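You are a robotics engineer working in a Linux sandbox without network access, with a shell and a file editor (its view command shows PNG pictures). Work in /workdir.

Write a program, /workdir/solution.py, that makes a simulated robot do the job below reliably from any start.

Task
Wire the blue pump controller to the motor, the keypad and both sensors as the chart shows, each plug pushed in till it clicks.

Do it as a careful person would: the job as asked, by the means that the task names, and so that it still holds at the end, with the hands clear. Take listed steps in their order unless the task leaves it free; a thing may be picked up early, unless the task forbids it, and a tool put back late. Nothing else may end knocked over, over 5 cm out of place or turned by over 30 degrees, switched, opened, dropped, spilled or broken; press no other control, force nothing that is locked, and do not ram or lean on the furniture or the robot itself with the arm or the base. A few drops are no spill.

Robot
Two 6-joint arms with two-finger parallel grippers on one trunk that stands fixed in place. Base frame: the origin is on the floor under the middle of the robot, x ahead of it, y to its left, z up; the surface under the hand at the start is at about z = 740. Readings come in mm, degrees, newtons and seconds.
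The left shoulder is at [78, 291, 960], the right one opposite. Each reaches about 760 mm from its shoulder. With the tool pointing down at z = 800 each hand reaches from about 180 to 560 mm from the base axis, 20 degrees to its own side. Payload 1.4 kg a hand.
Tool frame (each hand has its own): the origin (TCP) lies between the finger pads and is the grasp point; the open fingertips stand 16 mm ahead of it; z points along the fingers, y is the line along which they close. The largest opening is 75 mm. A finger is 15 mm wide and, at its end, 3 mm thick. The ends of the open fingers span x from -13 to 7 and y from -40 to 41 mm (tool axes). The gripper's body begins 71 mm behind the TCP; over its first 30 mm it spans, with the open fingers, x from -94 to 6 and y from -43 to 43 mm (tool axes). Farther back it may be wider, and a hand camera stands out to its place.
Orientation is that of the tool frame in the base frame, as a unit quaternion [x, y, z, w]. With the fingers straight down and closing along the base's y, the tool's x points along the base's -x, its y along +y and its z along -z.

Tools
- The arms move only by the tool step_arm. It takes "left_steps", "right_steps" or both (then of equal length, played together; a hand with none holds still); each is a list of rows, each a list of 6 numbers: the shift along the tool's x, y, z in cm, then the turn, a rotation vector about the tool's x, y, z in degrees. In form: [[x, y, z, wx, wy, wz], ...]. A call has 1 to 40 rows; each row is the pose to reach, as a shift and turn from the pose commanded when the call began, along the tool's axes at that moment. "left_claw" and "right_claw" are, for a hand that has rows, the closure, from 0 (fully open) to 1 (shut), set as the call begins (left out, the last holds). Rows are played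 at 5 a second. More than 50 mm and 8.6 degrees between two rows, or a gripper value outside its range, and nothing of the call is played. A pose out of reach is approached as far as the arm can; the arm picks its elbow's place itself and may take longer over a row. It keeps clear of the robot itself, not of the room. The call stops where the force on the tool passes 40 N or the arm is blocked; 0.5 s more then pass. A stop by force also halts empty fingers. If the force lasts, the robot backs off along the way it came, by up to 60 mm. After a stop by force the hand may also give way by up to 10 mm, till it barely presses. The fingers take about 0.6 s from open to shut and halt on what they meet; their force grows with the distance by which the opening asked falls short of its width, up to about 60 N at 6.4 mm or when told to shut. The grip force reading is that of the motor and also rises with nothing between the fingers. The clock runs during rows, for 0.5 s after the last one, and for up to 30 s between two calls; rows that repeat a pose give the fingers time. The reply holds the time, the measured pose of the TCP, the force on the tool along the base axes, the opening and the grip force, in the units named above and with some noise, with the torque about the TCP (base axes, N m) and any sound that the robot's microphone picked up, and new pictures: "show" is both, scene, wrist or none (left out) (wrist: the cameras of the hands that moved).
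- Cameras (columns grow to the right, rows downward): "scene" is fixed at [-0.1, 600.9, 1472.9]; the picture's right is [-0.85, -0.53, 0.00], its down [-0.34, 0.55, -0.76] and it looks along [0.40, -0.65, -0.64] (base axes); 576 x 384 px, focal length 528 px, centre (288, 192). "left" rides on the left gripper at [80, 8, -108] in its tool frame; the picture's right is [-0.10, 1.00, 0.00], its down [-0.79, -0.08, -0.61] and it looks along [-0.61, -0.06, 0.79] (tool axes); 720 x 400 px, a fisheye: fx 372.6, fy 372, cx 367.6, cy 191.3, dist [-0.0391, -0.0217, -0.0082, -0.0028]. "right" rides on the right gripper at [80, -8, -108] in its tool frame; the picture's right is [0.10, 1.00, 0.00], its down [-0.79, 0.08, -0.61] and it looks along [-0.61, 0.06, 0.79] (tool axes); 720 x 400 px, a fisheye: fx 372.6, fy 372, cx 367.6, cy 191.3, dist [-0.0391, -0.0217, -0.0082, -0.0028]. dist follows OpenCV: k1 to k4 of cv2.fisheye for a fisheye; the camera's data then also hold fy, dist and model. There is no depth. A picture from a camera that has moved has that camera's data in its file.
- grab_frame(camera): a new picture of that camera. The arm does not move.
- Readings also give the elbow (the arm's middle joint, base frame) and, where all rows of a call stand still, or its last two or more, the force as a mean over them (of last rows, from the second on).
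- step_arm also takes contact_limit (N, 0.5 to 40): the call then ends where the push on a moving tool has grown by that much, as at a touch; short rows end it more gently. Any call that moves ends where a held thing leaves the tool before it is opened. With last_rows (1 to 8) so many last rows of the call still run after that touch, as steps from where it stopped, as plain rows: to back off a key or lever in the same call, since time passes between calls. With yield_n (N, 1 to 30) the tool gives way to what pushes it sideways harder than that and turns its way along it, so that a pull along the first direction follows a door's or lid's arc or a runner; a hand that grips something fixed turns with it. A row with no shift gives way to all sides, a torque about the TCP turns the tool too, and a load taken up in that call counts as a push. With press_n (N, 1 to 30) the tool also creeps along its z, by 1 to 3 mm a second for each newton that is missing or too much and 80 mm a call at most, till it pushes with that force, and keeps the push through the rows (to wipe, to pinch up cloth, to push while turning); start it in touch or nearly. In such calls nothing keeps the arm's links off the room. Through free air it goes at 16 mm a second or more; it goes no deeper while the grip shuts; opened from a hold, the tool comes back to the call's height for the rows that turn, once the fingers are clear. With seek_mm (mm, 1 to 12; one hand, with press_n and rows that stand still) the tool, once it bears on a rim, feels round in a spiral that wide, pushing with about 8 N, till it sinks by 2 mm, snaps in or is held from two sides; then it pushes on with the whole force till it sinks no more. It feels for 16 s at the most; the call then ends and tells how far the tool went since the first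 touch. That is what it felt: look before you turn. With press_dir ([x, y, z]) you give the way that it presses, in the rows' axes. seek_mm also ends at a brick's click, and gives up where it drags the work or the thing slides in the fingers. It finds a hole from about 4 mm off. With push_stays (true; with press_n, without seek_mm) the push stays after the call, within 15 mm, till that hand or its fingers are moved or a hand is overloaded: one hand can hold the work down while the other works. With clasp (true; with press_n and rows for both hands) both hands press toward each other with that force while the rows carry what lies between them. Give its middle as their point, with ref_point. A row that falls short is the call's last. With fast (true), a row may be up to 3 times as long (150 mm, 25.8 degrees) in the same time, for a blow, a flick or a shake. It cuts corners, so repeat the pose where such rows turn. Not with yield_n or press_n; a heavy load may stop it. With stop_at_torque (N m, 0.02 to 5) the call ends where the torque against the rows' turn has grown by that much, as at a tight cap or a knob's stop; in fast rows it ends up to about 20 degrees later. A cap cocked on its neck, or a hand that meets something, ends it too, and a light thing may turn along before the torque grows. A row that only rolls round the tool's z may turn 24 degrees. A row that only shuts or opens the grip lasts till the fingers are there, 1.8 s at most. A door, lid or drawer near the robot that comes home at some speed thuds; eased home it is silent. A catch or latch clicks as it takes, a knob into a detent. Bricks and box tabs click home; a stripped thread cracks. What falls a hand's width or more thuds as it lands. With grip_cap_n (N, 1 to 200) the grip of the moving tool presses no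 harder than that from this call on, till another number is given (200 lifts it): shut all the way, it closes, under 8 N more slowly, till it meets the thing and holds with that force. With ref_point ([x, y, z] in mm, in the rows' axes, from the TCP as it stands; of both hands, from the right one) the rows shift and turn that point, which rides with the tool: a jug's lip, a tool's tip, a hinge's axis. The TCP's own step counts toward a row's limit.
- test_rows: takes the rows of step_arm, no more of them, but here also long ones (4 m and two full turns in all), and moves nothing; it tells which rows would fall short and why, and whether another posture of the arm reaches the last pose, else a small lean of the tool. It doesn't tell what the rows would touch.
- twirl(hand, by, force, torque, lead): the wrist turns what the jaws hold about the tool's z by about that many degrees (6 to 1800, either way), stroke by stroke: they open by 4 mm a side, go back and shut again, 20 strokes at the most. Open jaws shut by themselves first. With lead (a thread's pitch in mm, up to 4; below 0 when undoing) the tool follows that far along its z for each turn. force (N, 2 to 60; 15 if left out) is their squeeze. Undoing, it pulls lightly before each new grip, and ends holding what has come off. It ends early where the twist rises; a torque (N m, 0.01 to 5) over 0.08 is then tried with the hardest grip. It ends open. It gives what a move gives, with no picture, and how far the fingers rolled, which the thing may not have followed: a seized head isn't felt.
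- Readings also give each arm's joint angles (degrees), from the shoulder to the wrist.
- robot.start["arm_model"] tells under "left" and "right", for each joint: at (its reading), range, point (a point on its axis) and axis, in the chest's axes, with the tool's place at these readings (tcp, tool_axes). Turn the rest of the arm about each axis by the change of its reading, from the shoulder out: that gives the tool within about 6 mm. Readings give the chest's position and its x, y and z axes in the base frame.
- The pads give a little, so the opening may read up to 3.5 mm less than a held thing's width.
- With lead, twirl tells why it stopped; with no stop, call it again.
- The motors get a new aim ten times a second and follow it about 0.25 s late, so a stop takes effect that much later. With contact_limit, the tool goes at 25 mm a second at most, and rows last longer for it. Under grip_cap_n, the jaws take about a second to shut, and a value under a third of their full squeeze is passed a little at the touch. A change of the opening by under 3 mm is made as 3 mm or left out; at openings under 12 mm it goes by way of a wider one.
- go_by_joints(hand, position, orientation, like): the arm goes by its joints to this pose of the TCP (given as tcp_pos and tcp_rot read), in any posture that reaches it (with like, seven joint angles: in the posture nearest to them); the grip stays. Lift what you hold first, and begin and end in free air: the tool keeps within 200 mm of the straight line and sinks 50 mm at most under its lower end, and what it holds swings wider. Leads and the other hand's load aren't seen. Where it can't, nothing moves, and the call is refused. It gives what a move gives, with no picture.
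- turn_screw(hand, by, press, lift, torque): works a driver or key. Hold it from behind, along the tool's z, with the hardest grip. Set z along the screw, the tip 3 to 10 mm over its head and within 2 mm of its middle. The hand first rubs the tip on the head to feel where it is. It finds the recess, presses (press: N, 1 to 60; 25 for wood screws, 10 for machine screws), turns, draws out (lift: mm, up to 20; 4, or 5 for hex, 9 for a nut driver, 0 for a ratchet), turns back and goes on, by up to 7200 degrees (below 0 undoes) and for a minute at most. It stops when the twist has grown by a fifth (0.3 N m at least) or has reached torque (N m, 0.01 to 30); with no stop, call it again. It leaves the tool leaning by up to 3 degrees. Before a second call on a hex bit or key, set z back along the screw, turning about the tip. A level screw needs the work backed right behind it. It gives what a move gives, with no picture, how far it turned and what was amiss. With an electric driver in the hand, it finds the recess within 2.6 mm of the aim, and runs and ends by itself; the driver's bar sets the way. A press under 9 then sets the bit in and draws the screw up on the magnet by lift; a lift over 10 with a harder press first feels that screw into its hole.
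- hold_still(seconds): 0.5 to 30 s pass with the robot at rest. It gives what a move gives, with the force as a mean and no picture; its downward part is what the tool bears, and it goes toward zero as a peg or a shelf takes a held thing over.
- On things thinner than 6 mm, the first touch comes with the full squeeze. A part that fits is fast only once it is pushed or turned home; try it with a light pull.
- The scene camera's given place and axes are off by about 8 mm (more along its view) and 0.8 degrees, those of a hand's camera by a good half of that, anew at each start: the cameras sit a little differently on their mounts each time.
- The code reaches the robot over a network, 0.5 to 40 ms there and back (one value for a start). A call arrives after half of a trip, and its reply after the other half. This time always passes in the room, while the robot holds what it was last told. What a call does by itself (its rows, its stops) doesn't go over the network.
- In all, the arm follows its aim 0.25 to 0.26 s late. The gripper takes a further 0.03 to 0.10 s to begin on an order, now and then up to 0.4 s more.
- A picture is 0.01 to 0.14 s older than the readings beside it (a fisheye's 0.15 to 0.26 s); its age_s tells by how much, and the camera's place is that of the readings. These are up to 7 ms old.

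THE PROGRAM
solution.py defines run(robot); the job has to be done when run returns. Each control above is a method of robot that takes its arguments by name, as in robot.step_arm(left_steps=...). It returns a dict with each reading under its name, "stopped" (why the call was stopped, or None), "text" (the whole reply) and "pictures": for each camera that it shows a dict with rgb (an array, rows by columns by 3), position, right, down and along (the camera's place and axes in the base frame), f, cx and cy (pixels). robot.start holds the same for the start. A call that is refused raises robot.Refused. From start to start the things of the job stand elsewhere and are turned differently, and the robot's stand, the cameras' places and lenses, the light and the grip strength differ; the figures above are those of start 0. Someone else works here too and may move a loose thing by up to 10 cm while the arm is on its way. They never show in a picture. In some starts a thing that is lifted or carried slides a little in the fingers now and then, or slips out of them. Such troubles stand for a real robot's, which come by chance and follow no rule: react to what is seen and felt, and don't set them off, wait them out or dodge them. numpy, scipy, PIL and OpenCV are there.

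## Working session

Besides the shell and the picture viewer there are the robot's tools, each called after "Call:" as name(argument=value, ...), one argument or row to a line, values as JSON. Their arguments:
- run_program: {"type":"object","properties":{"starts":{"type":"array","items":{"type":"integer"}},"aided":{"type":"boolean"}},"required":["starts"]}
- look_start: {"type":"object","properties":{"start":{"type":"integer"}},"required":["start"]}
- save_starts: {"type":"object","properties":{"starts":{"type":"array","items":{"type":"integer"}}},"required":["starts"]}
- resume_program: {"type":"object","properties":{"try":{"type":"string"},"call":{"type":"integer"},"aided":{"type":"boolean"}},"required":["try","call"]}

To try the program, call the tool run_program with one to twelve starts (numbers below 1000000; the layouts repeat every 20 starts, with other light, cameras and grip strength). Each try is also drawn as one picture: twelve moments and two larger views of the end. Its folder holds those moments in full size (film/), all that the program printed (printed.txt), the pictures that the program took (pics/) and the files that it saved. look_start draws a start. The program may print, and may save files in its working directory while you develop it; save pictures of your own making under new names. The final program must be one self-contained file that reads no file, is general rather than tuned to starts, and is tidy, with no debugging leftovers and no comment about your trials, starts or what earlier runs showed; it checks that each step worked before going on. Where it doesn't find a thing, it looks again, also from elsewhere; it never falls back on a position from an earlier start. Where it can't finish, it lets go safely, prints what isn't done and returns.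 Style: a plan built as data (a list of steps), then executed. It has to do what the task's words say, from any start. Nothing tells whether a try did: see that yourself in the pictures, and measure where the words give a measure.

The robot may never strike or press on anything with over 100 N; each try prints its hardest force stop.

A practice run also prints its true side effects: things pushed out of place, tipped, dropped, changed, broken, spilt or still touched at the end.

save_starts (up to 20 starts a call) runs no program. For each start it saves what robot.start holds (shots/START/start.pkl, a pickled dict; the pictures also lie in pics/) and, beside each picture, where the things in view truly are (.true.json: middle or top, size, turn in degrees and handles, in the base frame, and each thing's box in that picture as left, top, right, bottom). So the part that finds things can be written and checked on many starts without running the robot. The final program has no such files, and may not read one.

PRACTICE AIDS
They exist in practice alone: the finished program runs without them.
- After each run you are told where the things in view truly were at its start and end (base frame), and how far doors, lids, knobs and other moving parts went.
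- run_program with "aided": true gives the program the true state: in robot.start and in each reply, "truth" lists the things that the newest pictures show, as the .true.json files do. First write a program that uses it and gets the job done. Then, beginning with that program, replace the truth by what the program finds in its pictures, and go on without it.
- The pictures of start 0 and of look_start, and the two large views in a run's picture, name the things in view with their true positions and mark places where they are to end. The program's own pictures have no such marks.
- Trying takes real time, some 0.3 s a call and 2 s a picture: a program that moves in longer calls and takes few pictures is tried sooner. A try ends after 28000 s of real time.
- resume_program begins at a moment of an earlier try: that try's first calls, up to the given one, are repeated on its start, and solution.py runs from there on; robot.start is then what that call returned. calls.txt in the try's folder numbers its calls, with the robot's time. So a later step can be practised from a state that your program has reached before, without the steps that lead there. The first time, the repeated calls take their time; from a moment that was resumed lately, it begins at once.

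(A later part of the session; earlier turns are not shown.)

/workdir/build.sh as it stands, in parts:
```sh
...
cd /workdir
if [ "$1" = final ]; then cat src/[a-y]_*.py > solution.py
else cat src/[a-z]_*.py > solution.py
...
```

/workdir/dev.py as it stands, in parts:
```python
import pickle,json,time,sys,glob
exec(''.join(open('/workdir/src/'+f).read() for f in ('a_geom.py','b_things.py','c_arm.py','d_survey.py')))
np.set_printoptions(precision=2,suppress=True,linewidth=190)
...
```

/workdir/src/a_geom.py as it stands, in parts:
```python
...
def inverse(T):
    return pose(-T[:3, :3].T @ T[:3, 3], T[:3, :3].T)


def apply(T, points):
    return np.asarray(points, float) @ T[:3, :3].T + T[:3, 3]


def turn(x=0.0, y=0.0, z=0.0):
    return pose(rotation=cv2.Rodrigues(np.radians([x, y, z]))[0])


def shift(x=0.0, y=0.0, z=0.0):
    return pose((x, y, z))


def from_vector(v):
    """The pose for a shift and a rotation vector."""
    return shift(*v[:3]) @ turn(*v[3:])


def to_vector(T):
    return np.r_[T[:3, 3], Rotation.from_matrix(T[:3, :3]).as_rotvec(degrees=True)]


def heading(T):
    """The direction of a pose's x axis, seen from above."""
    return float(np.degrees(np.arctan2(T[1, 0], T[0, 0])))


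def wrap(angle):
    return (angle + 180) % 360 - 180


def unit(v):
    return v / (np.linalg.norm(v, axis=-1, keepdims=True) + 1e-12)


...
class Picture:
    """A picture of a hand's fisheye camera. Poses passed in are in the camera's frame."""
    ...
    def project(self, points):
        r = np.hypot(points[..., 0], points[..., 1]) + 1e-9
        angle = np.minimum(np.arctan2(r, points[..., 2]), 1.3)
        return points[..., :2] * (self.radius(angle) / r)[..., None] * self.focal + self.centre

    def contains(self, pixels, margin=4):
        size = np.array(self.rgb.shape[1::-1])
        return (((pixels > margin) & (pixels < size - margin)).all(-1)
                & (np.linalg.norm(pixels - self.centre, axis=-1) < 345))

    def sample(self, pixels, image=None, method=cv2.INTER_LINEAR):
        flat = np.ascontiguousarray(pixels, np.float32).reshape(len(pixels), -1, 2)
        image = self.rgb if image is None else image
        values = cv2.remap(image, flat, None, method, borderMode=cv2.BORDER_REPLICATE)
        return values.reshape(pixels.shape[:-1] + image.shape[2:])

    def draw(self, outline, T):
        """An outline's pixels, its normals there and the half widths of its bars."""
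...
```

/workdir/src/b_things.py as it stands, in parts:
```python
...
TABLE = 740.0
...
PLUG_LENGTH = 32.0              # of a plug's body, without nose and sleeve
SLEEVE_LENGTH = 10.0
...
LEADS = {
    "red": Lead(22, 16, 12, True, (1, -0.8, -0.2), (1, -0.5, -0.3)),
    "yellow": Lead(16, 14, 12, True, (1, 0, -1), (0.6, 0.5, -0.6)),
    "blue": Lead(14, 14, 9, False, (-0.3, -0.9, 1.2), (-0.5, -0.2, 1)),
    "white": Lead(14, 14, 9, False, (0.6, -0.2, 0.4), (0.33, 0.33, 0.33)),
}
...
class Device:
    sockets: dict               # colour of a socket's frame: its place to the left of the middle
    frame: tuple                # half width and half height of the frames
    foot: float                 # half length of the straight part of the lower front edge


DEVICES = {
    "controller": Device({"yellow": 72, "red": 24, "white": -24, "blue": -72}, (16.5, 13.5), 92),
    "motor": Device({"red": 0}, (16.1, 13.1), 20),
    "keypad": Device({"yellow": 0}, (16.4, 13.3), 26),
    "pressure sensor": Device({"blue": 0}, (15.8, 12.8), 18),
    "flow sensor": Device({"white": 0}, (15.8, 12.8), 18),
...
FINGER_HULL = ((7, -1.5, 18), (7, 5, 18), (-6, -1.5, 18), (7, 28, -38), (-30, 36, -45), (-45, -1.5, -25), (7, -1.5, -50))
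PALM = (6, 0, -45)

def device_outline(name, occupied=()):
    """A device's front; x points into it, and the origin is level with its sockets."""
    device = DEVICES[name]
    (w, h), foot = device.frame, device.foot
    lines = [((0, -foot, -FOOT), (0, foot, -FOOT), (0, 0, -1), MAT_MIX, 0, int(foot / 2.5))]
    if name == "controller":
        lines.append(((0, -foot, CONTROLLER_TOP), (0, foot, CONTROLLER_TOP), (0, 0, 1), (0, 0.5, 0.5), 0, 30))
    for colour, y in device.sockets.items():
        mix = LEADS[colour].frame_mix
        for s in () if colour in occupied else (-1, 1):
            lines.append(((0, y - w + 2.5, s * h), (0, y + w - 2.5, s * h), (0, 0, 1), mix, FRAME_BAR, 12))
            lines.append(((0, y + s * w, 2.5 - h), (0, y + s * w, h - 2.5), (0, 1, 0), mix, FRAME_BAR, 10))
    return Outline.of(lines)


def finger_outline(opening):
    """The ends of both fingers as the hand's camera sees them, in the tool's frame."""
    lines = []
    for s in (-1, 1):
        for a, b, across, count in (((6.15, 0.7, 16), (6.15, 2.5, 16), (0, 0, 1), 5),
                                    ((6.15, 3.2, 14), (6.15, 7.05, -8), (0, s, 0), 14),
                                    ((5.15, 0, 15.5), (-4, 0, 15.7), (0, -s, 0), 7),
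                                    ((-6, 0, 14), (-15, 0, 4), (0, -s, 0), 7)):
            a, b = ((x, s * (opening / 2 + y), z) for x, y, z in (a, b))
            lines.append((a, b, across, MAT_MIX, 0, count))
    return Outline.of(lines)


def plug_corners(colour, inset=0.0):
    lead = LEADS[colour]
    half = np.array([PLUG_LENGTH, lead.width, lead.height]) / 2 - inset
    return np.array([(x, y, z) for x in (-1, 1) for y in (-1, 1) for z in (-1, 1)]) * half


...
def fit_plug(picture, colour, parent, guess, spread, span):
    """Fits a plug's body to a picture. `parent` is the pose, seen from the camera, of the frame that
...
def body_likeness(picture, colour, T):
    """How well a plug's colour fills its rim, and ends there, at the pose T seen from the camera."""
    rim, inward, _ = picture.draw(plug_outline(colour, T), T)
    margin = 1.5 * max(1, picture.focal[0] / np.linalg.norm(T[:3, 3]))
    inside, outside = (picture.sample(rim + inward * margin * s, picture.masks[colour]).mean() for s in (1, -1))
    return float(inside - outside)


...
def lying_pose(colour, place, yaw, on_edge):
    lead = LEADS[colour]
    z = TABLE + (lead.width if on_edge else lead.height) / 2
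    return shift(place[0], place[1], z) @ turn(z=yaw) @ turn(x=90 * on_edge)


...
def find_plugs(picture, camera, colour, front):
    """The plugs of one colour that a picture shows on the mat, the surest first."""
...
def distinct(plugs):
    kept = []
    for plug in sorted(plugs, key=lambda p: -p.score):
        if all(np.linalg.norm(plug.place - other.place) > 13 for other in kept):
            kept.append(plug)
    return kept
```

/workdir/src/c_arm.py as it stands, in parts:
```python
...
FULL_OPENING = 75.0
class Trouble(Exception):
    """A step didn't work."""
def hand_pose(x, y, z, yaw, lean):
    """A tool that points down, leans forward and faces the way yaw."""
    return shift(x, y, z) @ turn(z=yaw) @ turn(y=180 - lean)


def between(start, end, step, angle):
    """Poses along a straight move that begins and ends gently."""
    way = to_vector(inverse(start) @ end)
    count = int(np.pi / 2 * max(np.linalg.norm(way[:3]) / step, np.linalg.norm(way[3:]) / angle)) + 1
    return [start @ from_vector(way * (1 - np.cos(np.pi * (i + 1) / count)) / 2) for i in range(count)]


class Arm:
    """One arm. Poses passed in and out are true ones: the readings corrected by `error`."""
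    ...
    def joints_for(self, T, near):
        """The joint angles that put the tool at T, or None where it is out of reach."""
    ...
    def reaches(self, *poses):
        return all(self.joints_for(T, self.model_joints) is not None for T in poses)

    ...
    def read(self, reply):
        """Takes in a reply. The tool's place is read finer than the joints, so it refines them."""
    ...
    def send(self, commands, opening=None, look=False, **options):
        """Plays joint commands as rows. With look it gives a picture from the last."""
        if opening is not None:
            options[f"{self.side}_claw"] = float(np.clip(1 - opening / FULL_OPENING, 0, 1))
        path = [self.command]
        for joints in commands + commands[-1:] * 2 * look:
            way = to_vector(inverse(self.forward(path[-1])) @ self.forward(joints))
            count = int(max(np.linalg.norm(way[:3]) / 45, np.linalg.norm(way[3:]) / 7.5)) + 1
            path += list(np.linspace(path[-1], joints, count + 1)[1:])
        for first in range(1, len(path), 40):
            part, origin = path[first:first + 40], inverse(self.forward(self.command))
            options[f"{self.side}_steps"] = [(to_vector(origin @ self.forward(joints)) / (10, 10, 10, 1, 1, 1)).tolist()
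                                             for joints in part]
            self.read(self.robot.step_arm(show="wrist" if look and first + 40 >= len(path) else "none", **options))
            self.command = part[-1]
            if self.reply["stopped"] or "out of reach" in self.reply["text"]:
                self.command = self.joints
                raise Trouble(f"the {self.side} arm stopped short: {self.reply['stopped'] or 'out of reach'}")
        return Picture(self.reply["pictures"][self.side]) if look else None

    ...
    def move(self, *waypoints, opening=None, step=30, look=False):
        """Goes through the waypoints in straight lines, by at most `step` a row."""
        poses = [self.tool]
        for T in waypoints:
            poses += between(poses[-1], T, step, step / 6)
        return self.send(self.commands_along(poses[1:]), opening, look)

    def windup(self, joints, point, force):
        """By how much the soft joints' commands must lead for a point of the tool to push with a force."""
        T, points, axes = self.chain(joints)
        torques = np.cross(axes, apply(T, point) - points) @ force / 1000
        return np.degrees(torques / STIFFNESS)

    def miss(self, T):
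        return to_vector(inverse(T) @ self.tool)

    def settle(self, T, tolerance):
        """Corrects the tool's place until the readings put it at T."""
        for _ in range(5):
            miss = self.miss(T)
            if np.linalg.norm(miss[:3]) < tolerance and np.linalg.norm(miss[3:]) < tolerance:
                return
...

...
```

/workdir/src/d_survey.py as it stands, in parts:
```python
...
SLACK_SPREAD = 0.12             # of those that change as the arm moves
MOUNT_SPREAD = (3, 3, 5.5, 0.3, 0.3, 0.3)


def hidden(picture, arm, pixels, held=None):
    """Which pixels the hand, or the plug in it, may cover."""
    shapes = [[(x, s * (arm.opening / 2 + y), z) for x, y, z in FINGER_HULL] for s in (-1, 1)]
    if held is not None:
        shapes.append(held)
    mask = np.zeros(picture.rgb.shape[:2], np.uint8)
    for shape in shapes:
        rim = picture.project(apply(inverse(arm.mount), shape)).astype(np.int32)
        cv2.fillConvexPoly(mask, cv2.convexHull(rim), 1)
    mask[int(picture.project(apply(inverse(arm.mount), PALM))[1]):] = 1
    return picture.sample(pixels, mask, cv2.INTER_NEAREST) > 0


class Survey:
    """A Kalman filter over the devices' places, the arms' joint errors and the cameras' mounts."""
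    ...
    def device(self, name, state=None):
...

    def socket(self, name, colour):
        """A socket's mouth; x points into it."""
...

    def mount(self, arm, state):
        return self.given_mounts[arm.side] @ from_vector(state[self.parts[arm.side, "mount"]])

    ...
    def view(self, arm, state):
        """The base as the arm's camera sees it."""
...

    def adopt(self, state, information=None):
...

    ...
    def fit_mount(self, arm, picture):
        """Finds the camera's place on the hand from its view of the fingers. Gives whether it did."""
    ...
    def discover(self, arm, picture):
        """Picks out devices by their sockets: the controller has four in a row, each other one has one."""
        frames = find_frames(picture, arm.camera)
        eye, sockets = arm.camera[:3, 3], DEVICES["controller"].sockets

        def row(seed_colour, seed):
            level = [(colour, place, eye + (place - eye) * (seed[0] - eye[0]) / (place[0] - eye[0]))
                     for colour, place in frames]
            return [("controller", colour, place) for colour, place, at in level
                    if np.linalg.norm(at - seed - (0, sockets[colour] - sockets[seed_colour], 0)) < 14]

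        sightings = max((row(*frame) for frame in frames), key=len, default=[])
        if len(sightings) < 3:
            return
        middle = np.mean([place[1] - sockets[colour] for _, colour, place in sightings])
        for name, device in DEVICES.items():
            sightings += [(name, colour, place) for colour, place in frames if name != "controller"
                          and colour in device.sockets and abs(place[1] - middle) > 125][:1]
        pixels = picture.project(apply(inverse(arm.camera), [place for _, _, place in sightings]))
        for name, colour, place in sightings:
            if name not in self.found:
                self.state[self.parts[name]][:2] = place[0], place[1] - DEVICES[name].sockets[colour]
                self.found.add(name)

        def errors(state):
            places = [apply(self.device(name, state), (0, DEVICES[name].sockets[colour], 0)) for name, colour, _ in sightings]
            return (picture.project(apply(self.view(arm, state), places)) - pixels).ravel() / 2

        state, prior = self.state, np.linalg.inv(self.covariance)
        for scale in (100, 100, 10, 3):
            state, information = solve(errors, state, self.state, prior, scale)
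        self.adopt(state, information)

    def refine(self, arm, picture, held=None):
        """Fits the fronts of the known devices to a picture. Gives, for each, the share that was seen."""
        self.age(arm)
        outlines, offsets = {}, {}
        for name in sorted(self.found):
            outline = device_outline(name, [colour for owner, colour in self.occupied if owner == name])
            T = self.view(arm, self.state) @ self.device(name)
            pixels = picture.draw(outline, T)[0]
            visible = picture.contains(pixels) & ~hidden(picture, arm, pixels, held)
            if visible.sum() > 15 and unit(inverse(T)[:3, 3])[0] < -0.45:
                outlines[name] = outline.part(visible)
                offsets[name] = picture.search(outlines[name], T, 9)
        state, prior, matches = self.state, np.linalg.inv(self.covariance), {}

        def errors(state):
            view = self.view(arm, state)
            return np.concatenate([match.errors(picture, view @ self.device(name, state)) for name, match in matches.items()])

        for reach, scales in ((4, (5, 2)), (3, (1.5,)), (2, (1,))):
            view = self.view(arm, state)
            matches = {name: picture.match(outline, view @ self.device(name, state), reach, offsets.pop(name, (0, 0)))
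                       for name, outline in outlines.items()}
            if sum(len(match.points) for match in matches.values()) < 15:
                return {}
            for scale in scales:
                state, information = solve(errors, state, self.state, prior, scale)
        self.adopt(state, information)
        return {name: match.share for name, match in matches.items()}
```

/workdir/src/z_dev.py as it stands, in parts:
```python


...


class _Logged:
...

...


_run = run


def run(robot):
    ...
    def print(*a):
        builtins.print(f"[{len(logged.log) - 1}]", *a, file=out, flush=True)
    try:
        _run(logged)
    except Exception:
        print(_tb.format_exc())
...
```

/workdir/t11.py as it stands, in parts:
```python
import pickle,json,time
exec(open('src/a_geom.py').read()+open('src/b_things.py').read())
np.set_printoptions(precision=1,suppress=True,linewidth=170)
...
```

```bash
cd /workdir; mkdir -p old; mv src/e_job.py old/e_job_exp.py
python3 - <<'E'
import re
p='src/c_arm.py'; s=open(p).read()
s=s.replace('''def between(start, end, step, angle):
    """Poses along a straight move that begins and ends gently."""
    way = to_vector(inverse(start) @ end)
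    count = int(np.pi / 2 * max(np.linalg.norm(way[:3]) / step, np.linalg.norm(way[3:]) / angle)) + 1
    return [start @ from_vector(way * (1 - np.cos(np.pi * (i + 1) / count)) / 2) for i in range(count)]
''','''def facing(T):
    """The yaw of a tool's pose."""
    return wrap(heading(T) + 180)


def between(start, end, step, angle):
    """Poses along a straight move that begins and ends gently. The hand never faces backward on it."""
    way, swing = end[:3, 3] - start[:3, 3], facing(end) - facing(start)
    tilt = to_vector(inverse(turn(z=swing) @ start) @ end)[3:]
    count = int(np.pi / 2 * max(np.linalg.norm(way) / step, np.linalg.norm([swing, *tilt]) / angle)) + 1
    return [pose(start[:3, 3] + s * way, (turn(z=s * swing) @ start @ turn(*s * tilt))[:3, :3])
            for s in (1 - np.cos(np.linspace(0, np.pi, count + 1)[1:])) / 2]
''')
s=s.replace('''        path = [self.command]
''','''        path, stretch = [self.command], 3 if options.get("fast") else 1
''')
s=s.replace('''np.linalg.norm(way[3:]) / 7.5)) + 1''','''np.linalg.norm(way[3:]) / 7.5) / stretch) + 1''')
s=s.replace('''        return all(self.joints_for(T, self.model_joints) is not None for T in poses)''','''        return all(abs(facing(T)) < 150 and self.joints_for(T, self.model_joints) is not None for T in poses)''')
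open(p,'w').write(s)

p='src/d_survey.py'; s=open(p).read()
s=s.replace('''def hidden(picture, arm, pixels, held=None):
    """Which pixels the hand, or the plug in it, may cover."""
    shapes = [[(x, s * (arm.opening / 2 + y), z) for x, y, z in FINGER_HULL] for s in (-1, 1)]
    if held is not None:
        shapes.append(held)
    mask = np.zeros(picture.rgb.shape[:2], np.uint8)
    for shape in shapes:
        rim = picture.project(apply(inverse(arm.mount), shape)).astype(np.int32)
        cv2.fillConvexPoly(mask, cv2.convexHull(rim), 1)
    mask[int(picture.project(apply(inverse(arm.mount), PALM))[1]):] = 1
    return picture.sample(pixels, mask, cv2.INTER_NEAREST) > 0
''','''def covered(picture, arm, shapes=()):
    """The pixels that the hand covers, or one of the convex shapes, given in the base's frame."""
    fingers = [apply(arm.tool, [(x, s * (arm.opening / 2 + y), z) for x, y, z in FINGER_HULL]) for s in (-1, 1)]
    mask = np.zeros(picture.rgb.shape[:2], np.uint8)
    for shape in [*fingers, *shapes]:
        rim = picture.project(apply(inverse(arm.camera), shape)).astype(np.int32)
        cv2.fillConvexPoly(mask, cv2.convexHull(rim), 1)
    mask[int(picture.project(apply(inverse(arm.mount), PALM))[1]):] = 1
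    return mask
''')
s=s.replace('''    def mount(self, arm, state):''','''    def seat(self, name, colour):
        """The pose of a plug that is home."""
        return self.socket(name, colour) @ shift(x=-PLUG_LENGTH / 2)

    def mount(self, arm, state):''')
s=s.replace('''        """Picks out devices by their sockets: the controller has four in a row, each other one has one."""''','''        """Picks out devices by their sockets: the controller has four in a row, each other one has one.
        Gives whether the controller was in view."""''')
s=s.replace('''        if len(sightings) < 3:
            return
''','''        if len(sightings) < 3:
            return False
''')
s=s.replace('''        self.adopt(state, information)

    def refine(self, arm, picture, held=None):''','''        self.adopt(state, information)
        return True

    def refine(self, arm, picture, held=()):''')
s=s.replace('''        outlines, offsets = {}, {}
        for name in sorted(self.found):
            outline = device_outline(name, [colour for owner, colour in self.occupied if owner == name])
            T = self.view(arm, self.state) @ self.device(name)
            pixels = picture.draw(outline, T)[0]
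            visible = picture.contains(pixels) & ~hidden(picture, arm, pixels, held)
            if visible.sum() > 15 and unit(inverse(T)[:3, 3])[0] < -0.45:
''','''        outlines, offsets = {}, {}
        plugs = [apply(self.seat(name, colour), plug_corners(colour, -1.5)) for name, colour in self.occupied]
        hidden = covered(picture, arm, [*plugs, *held])
        for name in sorted(self.found):
            outline, T = device_outline(name), self.view(arm, self.state) @ self.device(name)
            pixels, eye = picture.draw(outline, T)[0], inverse(T)[:3, 3]
            visible = picture.contains(pixels) & (picture.sample(pixels, hidden, cv2.INTER_NEAREST) == 0)
            if visible.sum() > 15 and unit(eye)[0] < -0.45 and np.linalg.norm(eye) < SIGHT:
''')
s=s.replace('''MOUNT_SPREAD = (3, 3, 5.5, 0.3, 0.3, 0.3)
''','''MOUNT_SPREAD = (3, 3, 5.5, 0.3, 0.3, 0.3)
SIGHT = 380.0                   # farther devices are too small in a picture to be measured
''')
open(p,'w').write(s)

p='src/b_things.py'; s=open(p).read()
s=s.replace("def device_outline(name, occupied=()):","def device_outline(name):").replace("for s in () if colour in occupied else (-1, 1):","for s in (-1, 1):")
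s=s.replace('''    foot: float                 # half length of the straight part of the lower front edge
''','''    foot: float                 # half length of the straight part of the lower front edge
    bulk: tuple                 # its blocks: where each begins behind the front, its half width and its top
''')
s=s.replace("(16.5, 13.5), 92)","(16.5, 13.5), 92, ((0, 98, 33),))").replace("(16.1, 13.1), 20)","(16.1, 13.1), 20, ((0, 29, 33), (28, 75, 68)))").replace("(16.4, 13.3), 26)","(16.4, 13.3), 26, ((0, 32, 42),))").replace("(15.8, 12.8), 18)","(15.8, 12.8), 18, ((0, 24, 36),))")
open(p,'w').write(s)
E
cat > src/e_room.py <<'E'


# ---------------------------------------------------------------- room for the hand

GRIP_HEIGHT = 18.0              # of the tool over the mat, as it takes a plug
GRIP_BACK = 8.0                 # of a leaning tool behind the middle of the plug's body
FINGER_PARTS = (((6, 3, 16), (-6, 3, 15), (6, 7, -8), (-28, 10, -14)),          # x, thickness and z
                ((6, 7, -8), (-28, 10, -14), (6, 29, -62), (-55, 29, -55)))


def solid(corners):
    """Points that fill the convex body with these corners."""
    a, b = np.array(list(corners), float)[np.array(np.triu_indices(8, 1))]
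    return np.vstack([a + (b - a) * s for s in np.linspace(0, 1, 9)])


def hand_shape(arm, opening):
    """Points that fill the gripper and its camera, in the tool's frame."""
    fingers = [solid((x, s * (opening / 2 + y), z) for x, thickness, z in part for y in (0, thickness))
               for part in FINGER_PARTS for s in (-1, 1)]
    body = solid(product((-94, 6), (-45, 45), (-130, -71)))
    camera = apply(arm.mount, solid(product((-18, 18), (-18, 18), (-40, 4))))
    return np.vstack([*fingers, body, camera])


@dataclass
class Obstacle:
    """A block that reaches down to the table, and the distance to keep from it."""
    pose: np.ndarray
    xs: tuple
    half_width: float
    top: float
    margin: float

    def spare(self, points):
        x, y, z = apply(inverse(self.pose), points).T
        outside = np.array([np.maximum(self.xs[0] - x, x - self.xs[1]), abs(y) - self.half_width, z - self.top])
        return np.linalg.norm(outside.clip(0), axis=0).min() - self.margin


def plug_obstacle(colour, T):
    lead = LEADS[colour]
    ends = (-PLUG_LENGTH / 2 - SLEEVE_LENGTH, PLUG_LENGTH / 2 + lead.nose)
    return Obstacle(shift(*T[:3, 3]) @ turn(z=heading(T)), ends, lead.width / 2, lead.height / 2, 3)


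def fixed_obstacles(survey):
    """The robot's stand, the devices and the plugs that are in them."""
    stand = Obstacle(shift(z=TABLE), (-300, 130), 500, 130, 15)
    devices = [Obstacle(survey.device(name), (start, 200), half_width, top, 5)
               for name in survey.found for start, half_width, top in DEVICES[name].bulk]
    return [stand, *devices, *(plug_obstacle(colour, survey.seat(name, colour)) for name, colour in survey.occupied)]


def is_clear(points, obstacles, spare=0.0):
    return all(obstacle.spare(points) > spare for obstacle in obstacles)


@dataclass
class Grasp:
    """A way to take a plug that lies on the mat."""
    arm: Arm
    lean: float
    opening: float
    flipped: bool = False

    def tool(self, T):
        """The tool's pose for a plug at T."""
        over = shift(T[0, 3], T[1, 3], TABLE + GRIP_HEIGHT) @ turn(z=heading(T))
        return over @ hand_pose(-GRIP_BACK if self.lean else 0, 0, 0, 180 * self.flipped, self.lean)

    def grip(self, T):
        """The pose that the plug will have in the tool's frame."""
        return inverse(self.tool(T)) @ T

    def fits(self, T, obstacles, spare=0.0):
        tool = self.tool(T)
        return (is_clear(apply(tool, hand_shape(self.arm, self.opening)), obstacles, spare)
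                and self.arm.reaches(tool, shift(z=90) @ tool))
E
cat > src/f_job.py <<'E'


# ---------------------------------------------------------------- the work

TRAVEL = TABLE + 110            # of the empty hand
CARRY = TABLE + 80              # of the hand with a plug
LEANS = (35, 30, 40, 26)        # of the hand while it holds a plug level for its socket
CLEARANCES = (20, 14, 10)       # by how much the fingers open wider than the plug
SURVEY_VIEWS = ((130, 150, 890, 0, 33), (90, 250, 835, 0, 35), (80, 130, 850, -45, 25),    # before the controller,
                (90, 40, 830, 0, 38), (100, 20, 850, 30, 25))                              # beside it, z, yaw, lean
APPROACH = ((60, 50, 25), (30, 0, 12), (12, 0, 0))      # of the plug's nose before its socket, beside it and over it
STROKES = ((14, 2), (18, 2), (22, 2), (28, 1), (32, 1), (36, 1), (36, 1))      # force, and rows for which it lasts
AIMS = ((0, 0), (0, 0), (0, 1.3), (1.3, 0), (-1.3, 0), (0, -1.3))      # beside and over the socket's middle
SURE = 1.75                     # score of a plug that was seen well


def lifted(T, height):
    return shift(z=max(height - T[2, 3], 0)) @ T


def view_of(x, y):
    """The tool's pose from which its camera looks down on a place of the mat."""
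    lean = np.interp(x, (250, 450), (-10, 10))
    return hand_pose(x - 30 - 3 * lean, y, TABLE + 150, 0, lean)


@dataclass
class Hold:
    """A plug between an arm's fingers."""
    arm: Arm
    colour: str
    grip: np.ndarray            # its pose in the tool's frame
    device: str = None          # at whose socket it is

    @property
    def pose(self):
        return self.arm.tool @ self.grip

    @property
    def squeezed(self):
        return abs(self.arm.opening - (LEADS[self.colour].width - 1)) < 2

    def tool(self, T):
        """The tool's pose that puts the plug at T."""
        return T @ inverse(self.grip)


class Job:
    def __init__(self, robot):
        self.robot = robot
        self.arms = {side: Arm(robot, side) for side in ("left", "right")}
        self.survey = Survey(list(self.arms.values()))
        self.mounted = set()    # sides whose camera has been measured on the hand
        self.loose = []         # the plugs that were last seen on the mat
        self.hold = None

    # ------------------------------------------------------------ getting about

    @property
    def controller(self):
        return self.survey.device("controller")

    def travel(self, arm, T, **options):
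        """Goes to T over the top of everything."""
        height = CARRY if self.hold else TRAVEL
        ends = [lifted(U, height) for U in (arm.tool, T) if U[2, 3] < height - 5]
        return arm.move(*ends, T, **options)

    def park(self, side):
        arm = self.arms[side]
        T = hand_pose(290, arm.sign * 380, TABLE + 220, 0, 10)
        if np.linalg.norm(arm.miss(T)[:3]) > 40:
            self.travel(arm, T)

    def use(self, side):
        """Gives an arm, with the other one out of its way."""
        self.park("left" if side == "right" else "right")
        return self.arms[side]

    def side_for(self, colour):
        """The side of the controller on which a lead's device stands."""
        return "left" if self.survey.device(CHART[colour])[1, 3] > self.controller[1, 3] else "right"

    def look(self, arm, picture):
        held = [apply(self.hold.pose, plug_corners(self.hold.colour, -4))] if self.hold else []
        before = arm.tool  # dev
        shares = self.survey.refine(arm, picture, held)
        print("look", {k[:4]: round(v, 2) for k, v in shares.items()}, arm.tool[:3, 3] - before[:3, 3])  # dev
        return shares

    # ------------------------------------------------------------ finding things

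    def learn_devices(self, side):
        """Finds the devices on one side, and calibrates that side's arm against them."""
        arm = self.use(side)
        if side in self.mounted or self.survey.fit_mount(arm, Picture(self.robot.start["pictures"][side])):
            self.mounted.add(side)
        for x, y in product((390, 320), (120, 10, 230, -100)):
            picture = self.travel(arm, hand_pose(x, arm.sign * y, TABLE + 150, 0, 33), look=True)
            if side in self.mounted or self.survey.fit_mount(arm, picture):
                self.mounted.add(side)
                if self.survey.discover(arm, picture):
                    self.look(arm, picture)
                    break
        else:
            raise Trouble("the controller wasn't found")
        for back, beside, z, yaw, lean in SURVEY_VIEWS:
            T = hand_pose(self.controller[0, 3] - back, self.controller[1, 3] + arm.sign * beside, z, arm.sign * yaw, lean)
            if arm.reaches(T):
                picture = arm.move(T, look=True)
                if len(self.survey.found) < len(DEVICES):
                    self.survey.discover(arm, picture)
                self.look(arm, picture)
        print({name: self.survey.state[self.survey.parts[name]] for name in self.survey.found}, arm.error)  # dev

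    def plugs_in(self, arm, picture):
        """The loose plugs that a picture shows."""
        eye = arm.camera[:3, 3]
        seats = [self.survey.seat(name, colour)[:3, 3] for name, colour in self.survey.occupied]
        return [plug for colour in LEADS if self.loose_ends(colour)
                for plug in find_plugs(picture, arm.camera, colour, self.controller[0, 3])
                if all(np.linalg.norm(np.cross(seat - eye, unit(plug.place - eye))) > 14 for seat in seats)]

    def loose_ends(self, colour):
        return 2 - sum(colour == other for _, other in self.survey.occupied)

    def search(self, arm, colour):
        """Looks over the mat until it has seen a lead's loose plugs."""
        front, middle = self.controller[:2, 3]
        hints = [plug.place[:2] for plug in self.loose if plug.colour == colour and plug.score > SURE]
        places = [(front - back, middle + arm.sign * beside) for beside in (90, -60, 240, -210) for back in (100, 220)]
        self.loose, plugs = [], []
        for place in ([np.mean(hints, axis=0)] if hints else []) + places:
            if arm.reaches(view_of(*place)):
                picture = self.travel(arm, view_of(*place), opening=FULL_OPENING, look=True)
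                self.look(arm, picture)
                self.loose = distinct(self.loose + self.plugs_in(arm, picture))
                print("seen", [(p.colour, p.place[:2].round(), round(heading(p.pose)), p.on_edge, round(p.score, 2)) for p in self.loose])  # dev
                plugs = [plug for plug in self.loose if plug.colour == colour][:self.loose_ends(colour)]
                if sum(plug.score > SURE for plug in plugs) == self.loose_ends(colour):
                    break
        if not plugs:
            raise Trouble(f"no loose {colour} plug was found")
        return [plug for plug in plugs if plug.score > SURE] or plugs

    def choose(self, plugs, device):
        """The plug that gets to a device without its cord crossing itself."""
        colour = plugs[0].colour
        other = CHART[colour] if device == "controller" else "controller"
        side = np.sign(self.survey.socket(device, colour)[1, 3] - self.survey.socket(other, colour)[1, 3])
        way = sum(plug.pose[:3, 0] for plug in plugs)
        return max(plugs, key=lambda plug: side * np.cross(way, plug.place)[2])

    # ------------------------------------------------------------ taking a plug

    def obstacles(self):
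        return fixed_obstacles(self.survey) + [plug_obstacle(plug.colour, plug.pose) for plug in self.loose]

    def leaning_grasp(self, colour, T, spare=0.0):
        """A grasp with which a plug at T can go into either of its sockets, or None."""
        arm, obstacles = self.arms[self.side_for(colour)], self.obstacles()
        seats = [self.survey.seat(name, colour) for name in (CHART[colour], "controller")]
        for clearance, lean in product(CLEARANCES, LEANS):
            grasp = Grasp(arm, lean, LEADS[colour].width + clearance)
            if grasp.fits(T, obstacles, spare) and arm.reaches(*(seat @ inverse(grasp.grip(T)) for seat in seats)):
                return grasp
        return None

    def free_spot(self, hold, near):
        """A pose on the mat, close to `near`, where a held plug can be laid and then taken well; or None."""
        colour, arm, obstacles = hold.colour, hold.arm, self.obstacles()
        hand, body = hand_shape(arm, LEADS[colour].width + 12), solid(plug_corners(colour))
        steps = np.arange(-120, 121, 15)
        spots = sorted(product(steps, steps, range(-80, 81, 20)),
                       key=lambda spot: np.hypot(*spot[:2]) + 0.5 * abs(spot[2] - heading(near)))
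        for dx, dy, yaw in spots[:800]:
            T = lying_pose(colour, near[:2, 3] + (dx, dy), yaw, False)
            if (is_clear(apply(T, body), obstacles, 20) and is_clear(apply(hold.tool(T), hand), obstacles)
                    and arm.reaches(hold.tool(T), shift(z=70) @ hold.tool(T))
                    and all(self.leaning_grasp(colour, T @ turn(z=twist), 4) for twist in (-12, 12))):
                return T
        return None

    def upright_grasp(self, plug):
        """A grasp from above with which a plug can be laid out better, or None."""
        arms = sorted(self.arms.values(), key=lambda arm: arm.side != self.side_for(plug.colour))
        for arm, clearance, flipped in product(arms, CLEARANCES, (False, True)):
            grasp = Grasp(arm, 0, LEADS[plug.colour].width + clearance, flipped)
            if (grasp.fits(plug.pose, self.obstacles())
                    and self.free_spot(Hold(arm, plug.colour, grasp.grip(plug.pose)), plug.pose) is not None):
                return grasp
        return None

    def pick(self, colour, T, grasp):
        """Homes in on a plug that was seen at T, takes it and lifts it."""
        arm = self.use(grasp.arm.side)
        print("pick", colour, T[:3, 3], round(heading(T)), arm.side, grasp.lean, grasp.opening, grasp.flipped)  # dev
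        for go, height in ((self.travel, 45), (Arm.move, 20)):
            picture = go(arm, shift(z=height) @ grasp.tool(T), opening=grasp.opening, look=True)
            self.look(arm, picture)
            old = T  # dev
            T, share = fit_plug(picture, colour, inverse(arm.camera), T, (6, 6, 2, 2, 2, 8), 20)
            body = body_likeness(picture, colour, inverse(arm.camera) @ T)
            print("hover", round(share, 2), round(body, 2), to_vector(inverse(old) @ T), T[:3, 3], round(heading(T)))  # dev
            T = lying_pose(colour, T[:3, 3], heading(T), False)
            if share < 0.5 or body < 0.45 or not grasp.fits(T, fixed_obstacles(self.survey), -4):
                raise Trouble(f"the {colour} plug isn't where it was seen")
        arm.settle(shift(z=18) @ grasp.tool(T), 1.5)
        arm.move(shift(z=3) @ grasp.tool(T), step=8)
        arm.settle(grasp.tool(T), 0.8)
        print("miss", arm.miss(grasp.tool(T)))  # dev
        arm.hold(4, opening=0)
        self.hold = Hold(arm, colour, inverse(arm.tool) @ T)
        if not self.hold.squeezed:
            opening, self.hold = arm.opening, None
            arm.hold(3, opening=grasp.opening)
            raise Trouble(f"the fingers shut to {opening:.0f} mm on the {colour} plug")
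        self.measure_grip(arm.move(lifted(arm.tool, CARRY), step=15, look=True), (2.5, 2, 2.5, 1, 4, 3))

    def measure_grip(self, picture, spread):
        """Finds how the plug sits between the fingers."""
        hold = self.hold
        grip, share = fit_plug(picture, hold.colour, inverse(hold.arm.mount), hold.grip, spread, 10)
        print("grip", round(share, 2), to_vector(inverse(hold.grip) @ grip), hold.arm.opening, apply(inverse(grip), (0, 0, 0)))  # dev
        if share < 0.4 or not hold.squeezed:
            raise Trouble(f"the {hold.colour} plug isn't seen between the fingers")
        hold.grip = grip

    def set_down(self):
        """Lays the held plug on a free spot of the mat. Gives its pose there."""
        hold, arm = self.hold, self.hold.arm
        T = self.free_spot(hold, hold.pose)
        if T is None:
            T = lying_pose(hold.colour, hold.pose[:3, 3], heading(hold.pose), False)
        print("set down", T[:3, 3], round(heading(T)))  # dev
        lowest = apply(hold.tool(T), hand_shape(arm, arm.opening))[:, 2].min()
        tool = shift(z=max(1, TABLE + 1.5 - lowest)) @ hold.tool(T)
        self.travel(arm, shift(z=10) @ tool, step=20)
        arm.move(tool, step=6)
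        self.let_go()
        return T

    def let_go(self):
        hold, self.hold = self.hold, None
        hold.arm.hold(4, opening=LEADS[hold.colour].width + 12)
        hold.arm.move(shift(z=35) @ hold.arm.tool, step=12)

    def fetch(self, device, colour):
        """Takes the plug for a socket. Where the leaning hand has no room, it lays the plug out first."""
        plug = self.choose(self.search(self.use(self.side_for(colour)), colour), device)
        self.loose = [other for other in self.loose if other is not plug]
        T, grasp = plug.pose, self.leaning_grasp(colour, plug.pose)
        if grasp is None:
            grasp = self.upright_grasp(plug)
            if grasp is None:
                raise Trouble(f"no hand has room at the {colour} plug")
            self.pick(colour, T, grasp)
            T = self.set_down()
            grasp = self.leaning_grasp(colour, T)
            if grasp is None:
                raise Trouble(f"the {colour} plug couldn't be laid out")
        self.pick(colour, T, grasp)

    # ------------------------------------------------------------ plugging it in

    def aim(self, device, gap, beside=0.0, over=0.0):
        """The tool's pose that holds the plug's nose so far before its socket."""
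        hold = self.hold
        return hold.tool(self.survey.seat(device, hold.colour) @ shift(-LEADS[hold.colour].nose - gap, beside, over))

    def depth(self):
        """How far the readings put the held plug's nose inside its socket."""
        hold = self.hold
        return (inverse(self.survey.seat(hold.device, hold.colour)) @ hold.pose)[0, 3] + LEADS[hold.colour].nose

    def line_up(self, device, views):
        """Brings the held plug before its socket, measuring both at each stop."""
        arm = self.hold.arm
        side = np.sign(self.hold.pose[1, 3] - self.survey.seat(device, self.hold.colour)[1, 3])
        for gap, beside, over in views:
            picture = arm.move(self.aim(device, gap, side * beside, over), step=30 if beside else 10, look=True)
            self.look(arm, picture)
            self.measure_grip(picture, (2, 1, 2, 1, 3, 2))

    def stroke(self, peak, rows, offset=(0, 0)):
        """One short push along the socket's axis, or a pull. Gives whether a click was heard."""
        hold, arm = self.hold, self.hold.arm
        way = np.sign(peak) * self.survey.seat(hold.device, hold.colour)[:3, 0]
        joints = arm.joints_for(self.aim(hold.device, -self.depth() - np.sign(peak), *offset), arm.true_joints)
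        if joints is None:
            raise Trouble(f"the {arm.side} arm doesn't reach the {hold.device}")
        nose = apply(hold.grip, (PLUG_LENGTH / 2 + LEADS[hold.colour].nose, 0, 0))
        flank = [(10 + abs(peak)) / 2] * (abs(peak) > 24)
        forces = [5, 10, *flank, *[abs(peak)] * rows, *flank, 10, 6, 3, 0, 0]
        arm.send([joints - arm.error + arm.windup(joints, nose, way * force) for force in forces], fast=True)
        print("stroke", peak, round(self.depth(), 1), to_vector(inverse(self.survey.seat(hold.device, hold.colour)) @ hold.pose), arm.reply.get("heard"), arm.opening, truth(arm, hold))  # dev
        return arm.reply.get("heard") in ("snap", "click")

    def push_home(self, device, offset):
        """Feeds the plug in and pushes ever harder. Gives whether it clicked."""
        hold, nose = self.hold, LEADS[self.hold.colour].nose
        hold.device = device
        for gap in (6, 3, 0, -3):
            hold.arm.move(self.aim(device, gap, *offset), step=3)
            print("feed", gap, round(self.depth(), 1), to_vector(inverse(self.survey.seat(device, hold.colour)) @ hold.pose), truth(hold.arm, hold))  # dev
        for peak, rows in STROKES:
            if self.stroke(peak, rows, offset):
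                return True
            if peak > 14 and self.depth() < 2:
                return False
        return False

    def withdraw(self):
        """Draws the held plug out of its socket."""
        hold = self.hold
        for peak in (12, 16, 20):
            if self.depth() > 1.5:
                self.stroke(-peak, 2)
        if self.depth() > 1.5:
            raise Trouble(f"the {hold.colour} plug is stuck in the {hold.device}")
        hold.arm.move(self.aim(hold.device, 20), step=10)
        hold.device = None

    def connect(self, device, colour):
        self.fetch(device, colour)
        views = APPROACH
        for offset in AIMS:
            self.line_up(device, views)
            if self.push_home(device, offset):
                self.survey.occupied.add((device, colour))
                return self.let_go()
            self.withdraw()
            views = APPROACH[1:]
        raise Trouble(f"the {colour} plug doesn't go into the {device}")

    def check(self, device, colour):
        """Looks at a socket from above."""
        arm = self.use(self.side_for(colour))
        picture = self.travel(arm, self.survey.socket(device, colour) @ hand_pose(-70, 0, 65, 0, 12), opening=FULL_OPENING, look=True)
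        self.look(arm, picture)
        seat = self.survey.seat(device, colour)
        T, share = fit_plug(picture, colour, inverse(arm.camera), seat, (6, 1, 0.7, 1, 1.5, 1.5), 10)
        print("check", device, colour, round(share, 2), round(body_likeness(picture, colour, inverse(arm.camera) @ T), 2), to_vector(inverse(seat) @ T))  # dev

    def make_safe(self):
        """Frees the hand after a step has failed."""
        if self.hold and self.hold.arm.opening > 5:
            try:
                if self.hold.device:
                    self.withdraw()
                self.set_down()
            except Trouble as trouble:
                print(f"Letting go where the plug is: {trouble}")
        if self.hold:
            self.let_go()
E
cat > src/g_plan.py <<'E'


# ---------------------------------------------------------------- the plan

CHART = {"yellow": "keypad", "blue": "pressure sensor", "red": "motor", "white": "flow sensor"}
ATTEMPTS = 4


@dataclass
class Step:
    goal: str
    action: object
    arguments: tuple


def make_plan():
    sides = ("left", "right")
    sockets = [(name, colour) for colour, device in CHART.items() for name in (device, "controller")]
    return ([Step(f"find the devices with the {side} hand", Job.learn_devices, (side,)) for side in sides]
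            + [Step(f"plug the {colour} lead into the {name}", Job.connect, (name, colour)) for name, colour in sockets]
            + [Step(f"see that the {colour} plug is home in the {name}", Job.check, (name, colour)) for name, colour in sockets]
            + [Step(f"take the {side} hand clear", Job.park, (side,)) for side in sides])


def carry_out(job, step):
    """Tries a step until it works. Gives whether it did."""
    print("STEP", step.goal)  # dev
    for _ in range(ATTEMPTS):
        try:
            job.make_safe()
            step.action(job, *step.arguments)
            return True
        except (Trouble, job.robot.Refused) as trouble:
            print(f"Couldn't {step.goal}: {trouble}")
    return False


def run(robot):
    job = Job(robot)
    undone = [step.goal for step in make_plan() if not carry_out(job, step)]
    print("Not done: " + "; ".join(undone) if undone else "All four leads are plugged in.")
E
python3 - <<'E'
p='/workdir/src/z_dev.py'; s=open(p).read()
s=s.replace('''_run = run
''','''def truth(arm, hold):
    c = [t for t in arm.reply.get("truth", []) if t["name"] == hold.colour + " plug"]
    if not c:
        return ""
    t = min(c, key=lambda t: np.linalg.norm(np.array(t["centre"]) - hold.pose[:3, 3]))
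    return t["centre"], t["yaw"], t["tilt"]


_run = run
''')
s=s.replace('''        builtins.print(f"[{len(logged.log) - 1}]", *a, file=out, flush=True)
''','''        builtins.print(f"[{len(logged.log) - 1}]", *a, file=out, flush=True)
        if str(a[0]).startswith(("Couldn't", "Not done", "All four", "Letting", "Traceback")):
            builtins.print(f"[{len(logged.log) - 1}]", *a)
''')
open(p,'w').write(s)
p='/workdir/dev.py'; s=open(p).read()
s=s.replace("exec(''.join(open('/workdir/src/'+f).read() for f in ('a_geom.py','b_things.py','c_arm.py','d_survey.py')))","exec(''.join(open(f).read() for f in sorted(glob.glob('/workdir/src/[a-y]_*.py'))))")
open(p,'w').write(s)
p='/workdir/build.sh'; s=open(p).read()
s=s.replace("cat src/[a-y]_*.py > solution.py","cat src/[a-y]_*.py | grep -v '  # dev$' > solution.py")
open(p,'w').write(s)
E
./build.sh; wc -l solution.py; grep -n "device\b.*=\|ctrl" shots/0/pics/000_scene.true.json | head -2 | cut -c1-100
```

```text
1330 solution.py
```

Call:
run_program(
  starts=[0,1],
  aided=true,
)

```text
start 0: the program ran to its end; ended at 599 s after 250 calls; force stops 0; side effects: none; picture: runs/015_start0/film.png
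truly, at the start (base frame, mm): red lead middle [351.0, 233.0, 742.0]; red plug middle [323.0, 103.0, 748.0], turned 177.0 degrees; red plug middle [367.0, 101.0, 748.0], turned 177.0 degrees; yellow lead middle [426.0, 293.0, 743.0]; yellow plug middle [422.0, 184.0, 747.0], turned -170.0 degrees; yellow plug middle [465.0, 192.0, 747.0], turned -170.0 degrees; blue lead middle [426.0, -41.0, 743.0]; blue plug middle [421.0, 66.0, 747.0], turned -9.0 degrees; blue plug middle [465.0, 59.0, 747.0], turned -10.0 degrees; white lead middle [455.0, -206.0, 743.0]; white plug middle [421.0, -78.0, 747.0], turned 6.0 degrees; white plug middle [465.0, -74.0, 747.0], turned 5.0 degrees
truly, at the end (base frame, mm): red lead middle [419.0, 216.0, 762.0]; red plug middle [525.0, 74.0, 785.0], turned -90.0 degrees; red plug middle [525.0, 360.0, 785.0], turned -89.0 degrees; yellow lead middle [424.0, 183.0, 763.0]; yellow plug middle [525.0, 122.0, 785.0], turned -91.0 degrees; yellow plug middle [525.0, 240.0, 785.0], turned -90.0 degrees; blue lead middle [466.0, -39.0, 777.0]; blue plug middle [523.0, -23.0, 783.0], turned -88.0 degrees; blue plug middle [521.0, -139.0, 785.0], turned -93.0 degrees; white lead middle [475.0, -122.0, 781.0]; white plug middle [482.0, 7.0, 761.0], turned -35.0 degrees; white plug middle [523.0, -259.0, 785.0], turned -93.0 degrees
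[220] Couldn't plug the white lead into the controller: the white plug isn't seen between the fingers
[227] Couldn't plug the white lead into the controller: no loose white plug was found
[232] Couldn't plug the white lead into the controller: no loose white plug was found
[237] Couldn't plug the white lead into the controller: no loose white plug was found
[250] Not done: plug the white lead into the controller

start 1: the program ran to its end; ended at 640 s after 284 calls; force stops 0; side effects: none; picture: runs/015_start1/film.png
truly, at the start (base frame, mm): red lead middle [257.0, 322.0, 741.0]; red plug middle [309.0, 200.0, 748.0], turned -147.0 degrees; red plug middle [346.0, 224.0, 748.0], turned -147.0 degrees; yellow lead middle [498.0, 180.0, 743.0]; yellow plug middle [436.0, 94.0, 747.0], turned 151.0 degrees; yellow plug middle [474.0, 72.0, 747.0], turned 151.0 degrees; blue lead middle [406.0, -157.0, 743.0]; blue plug middle [398.0, -50.0, 747.0], turned -7.0 degrees; blue plug middle [442.0, -56.0, 747.0], turned -7.0 degrees; white lead middle [320.0, -84.0, 742.0]; white plug middle [293.0, 45.0, 747.0], turned 2.0 degrees; white plug middle [337.0, 47.0, 747.0], turned 2.0 degrees
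truly, at the end (base frame, mm): red lead middle [419.0, 216.0, 762.0]; red plug middle [525.0, 74.0, 784.0], turned -90.0 degrees; red plug middle [525.0, 360.0, 784.0], turned -90.0 degrees; yellow lead middle [424.0, 175.0, 762.0]; yellow plug middle [525.0, 122.0, 785.0], turned -90.0 degrees; yellow plug middle [525.0, 240.0, 785.0], turned -89.0 degrees; blue lead middle [424.0, -80.0, 762.0]; blue plug middle [524.0, -22.0, 785.0], turned -91.0 degrees; blue plug middle [523.0, -139.0, 784.0], turned -91.0 degrees; white lead middle [420.0, -116.0, 763.0]; white plug middle [523.0, 27.0, 785.0], turned -92.0 degrees; white plug middle [524.0, -260.0, 785.0], turned -91.0 degrees
[284] All four leads are plugged in.
```

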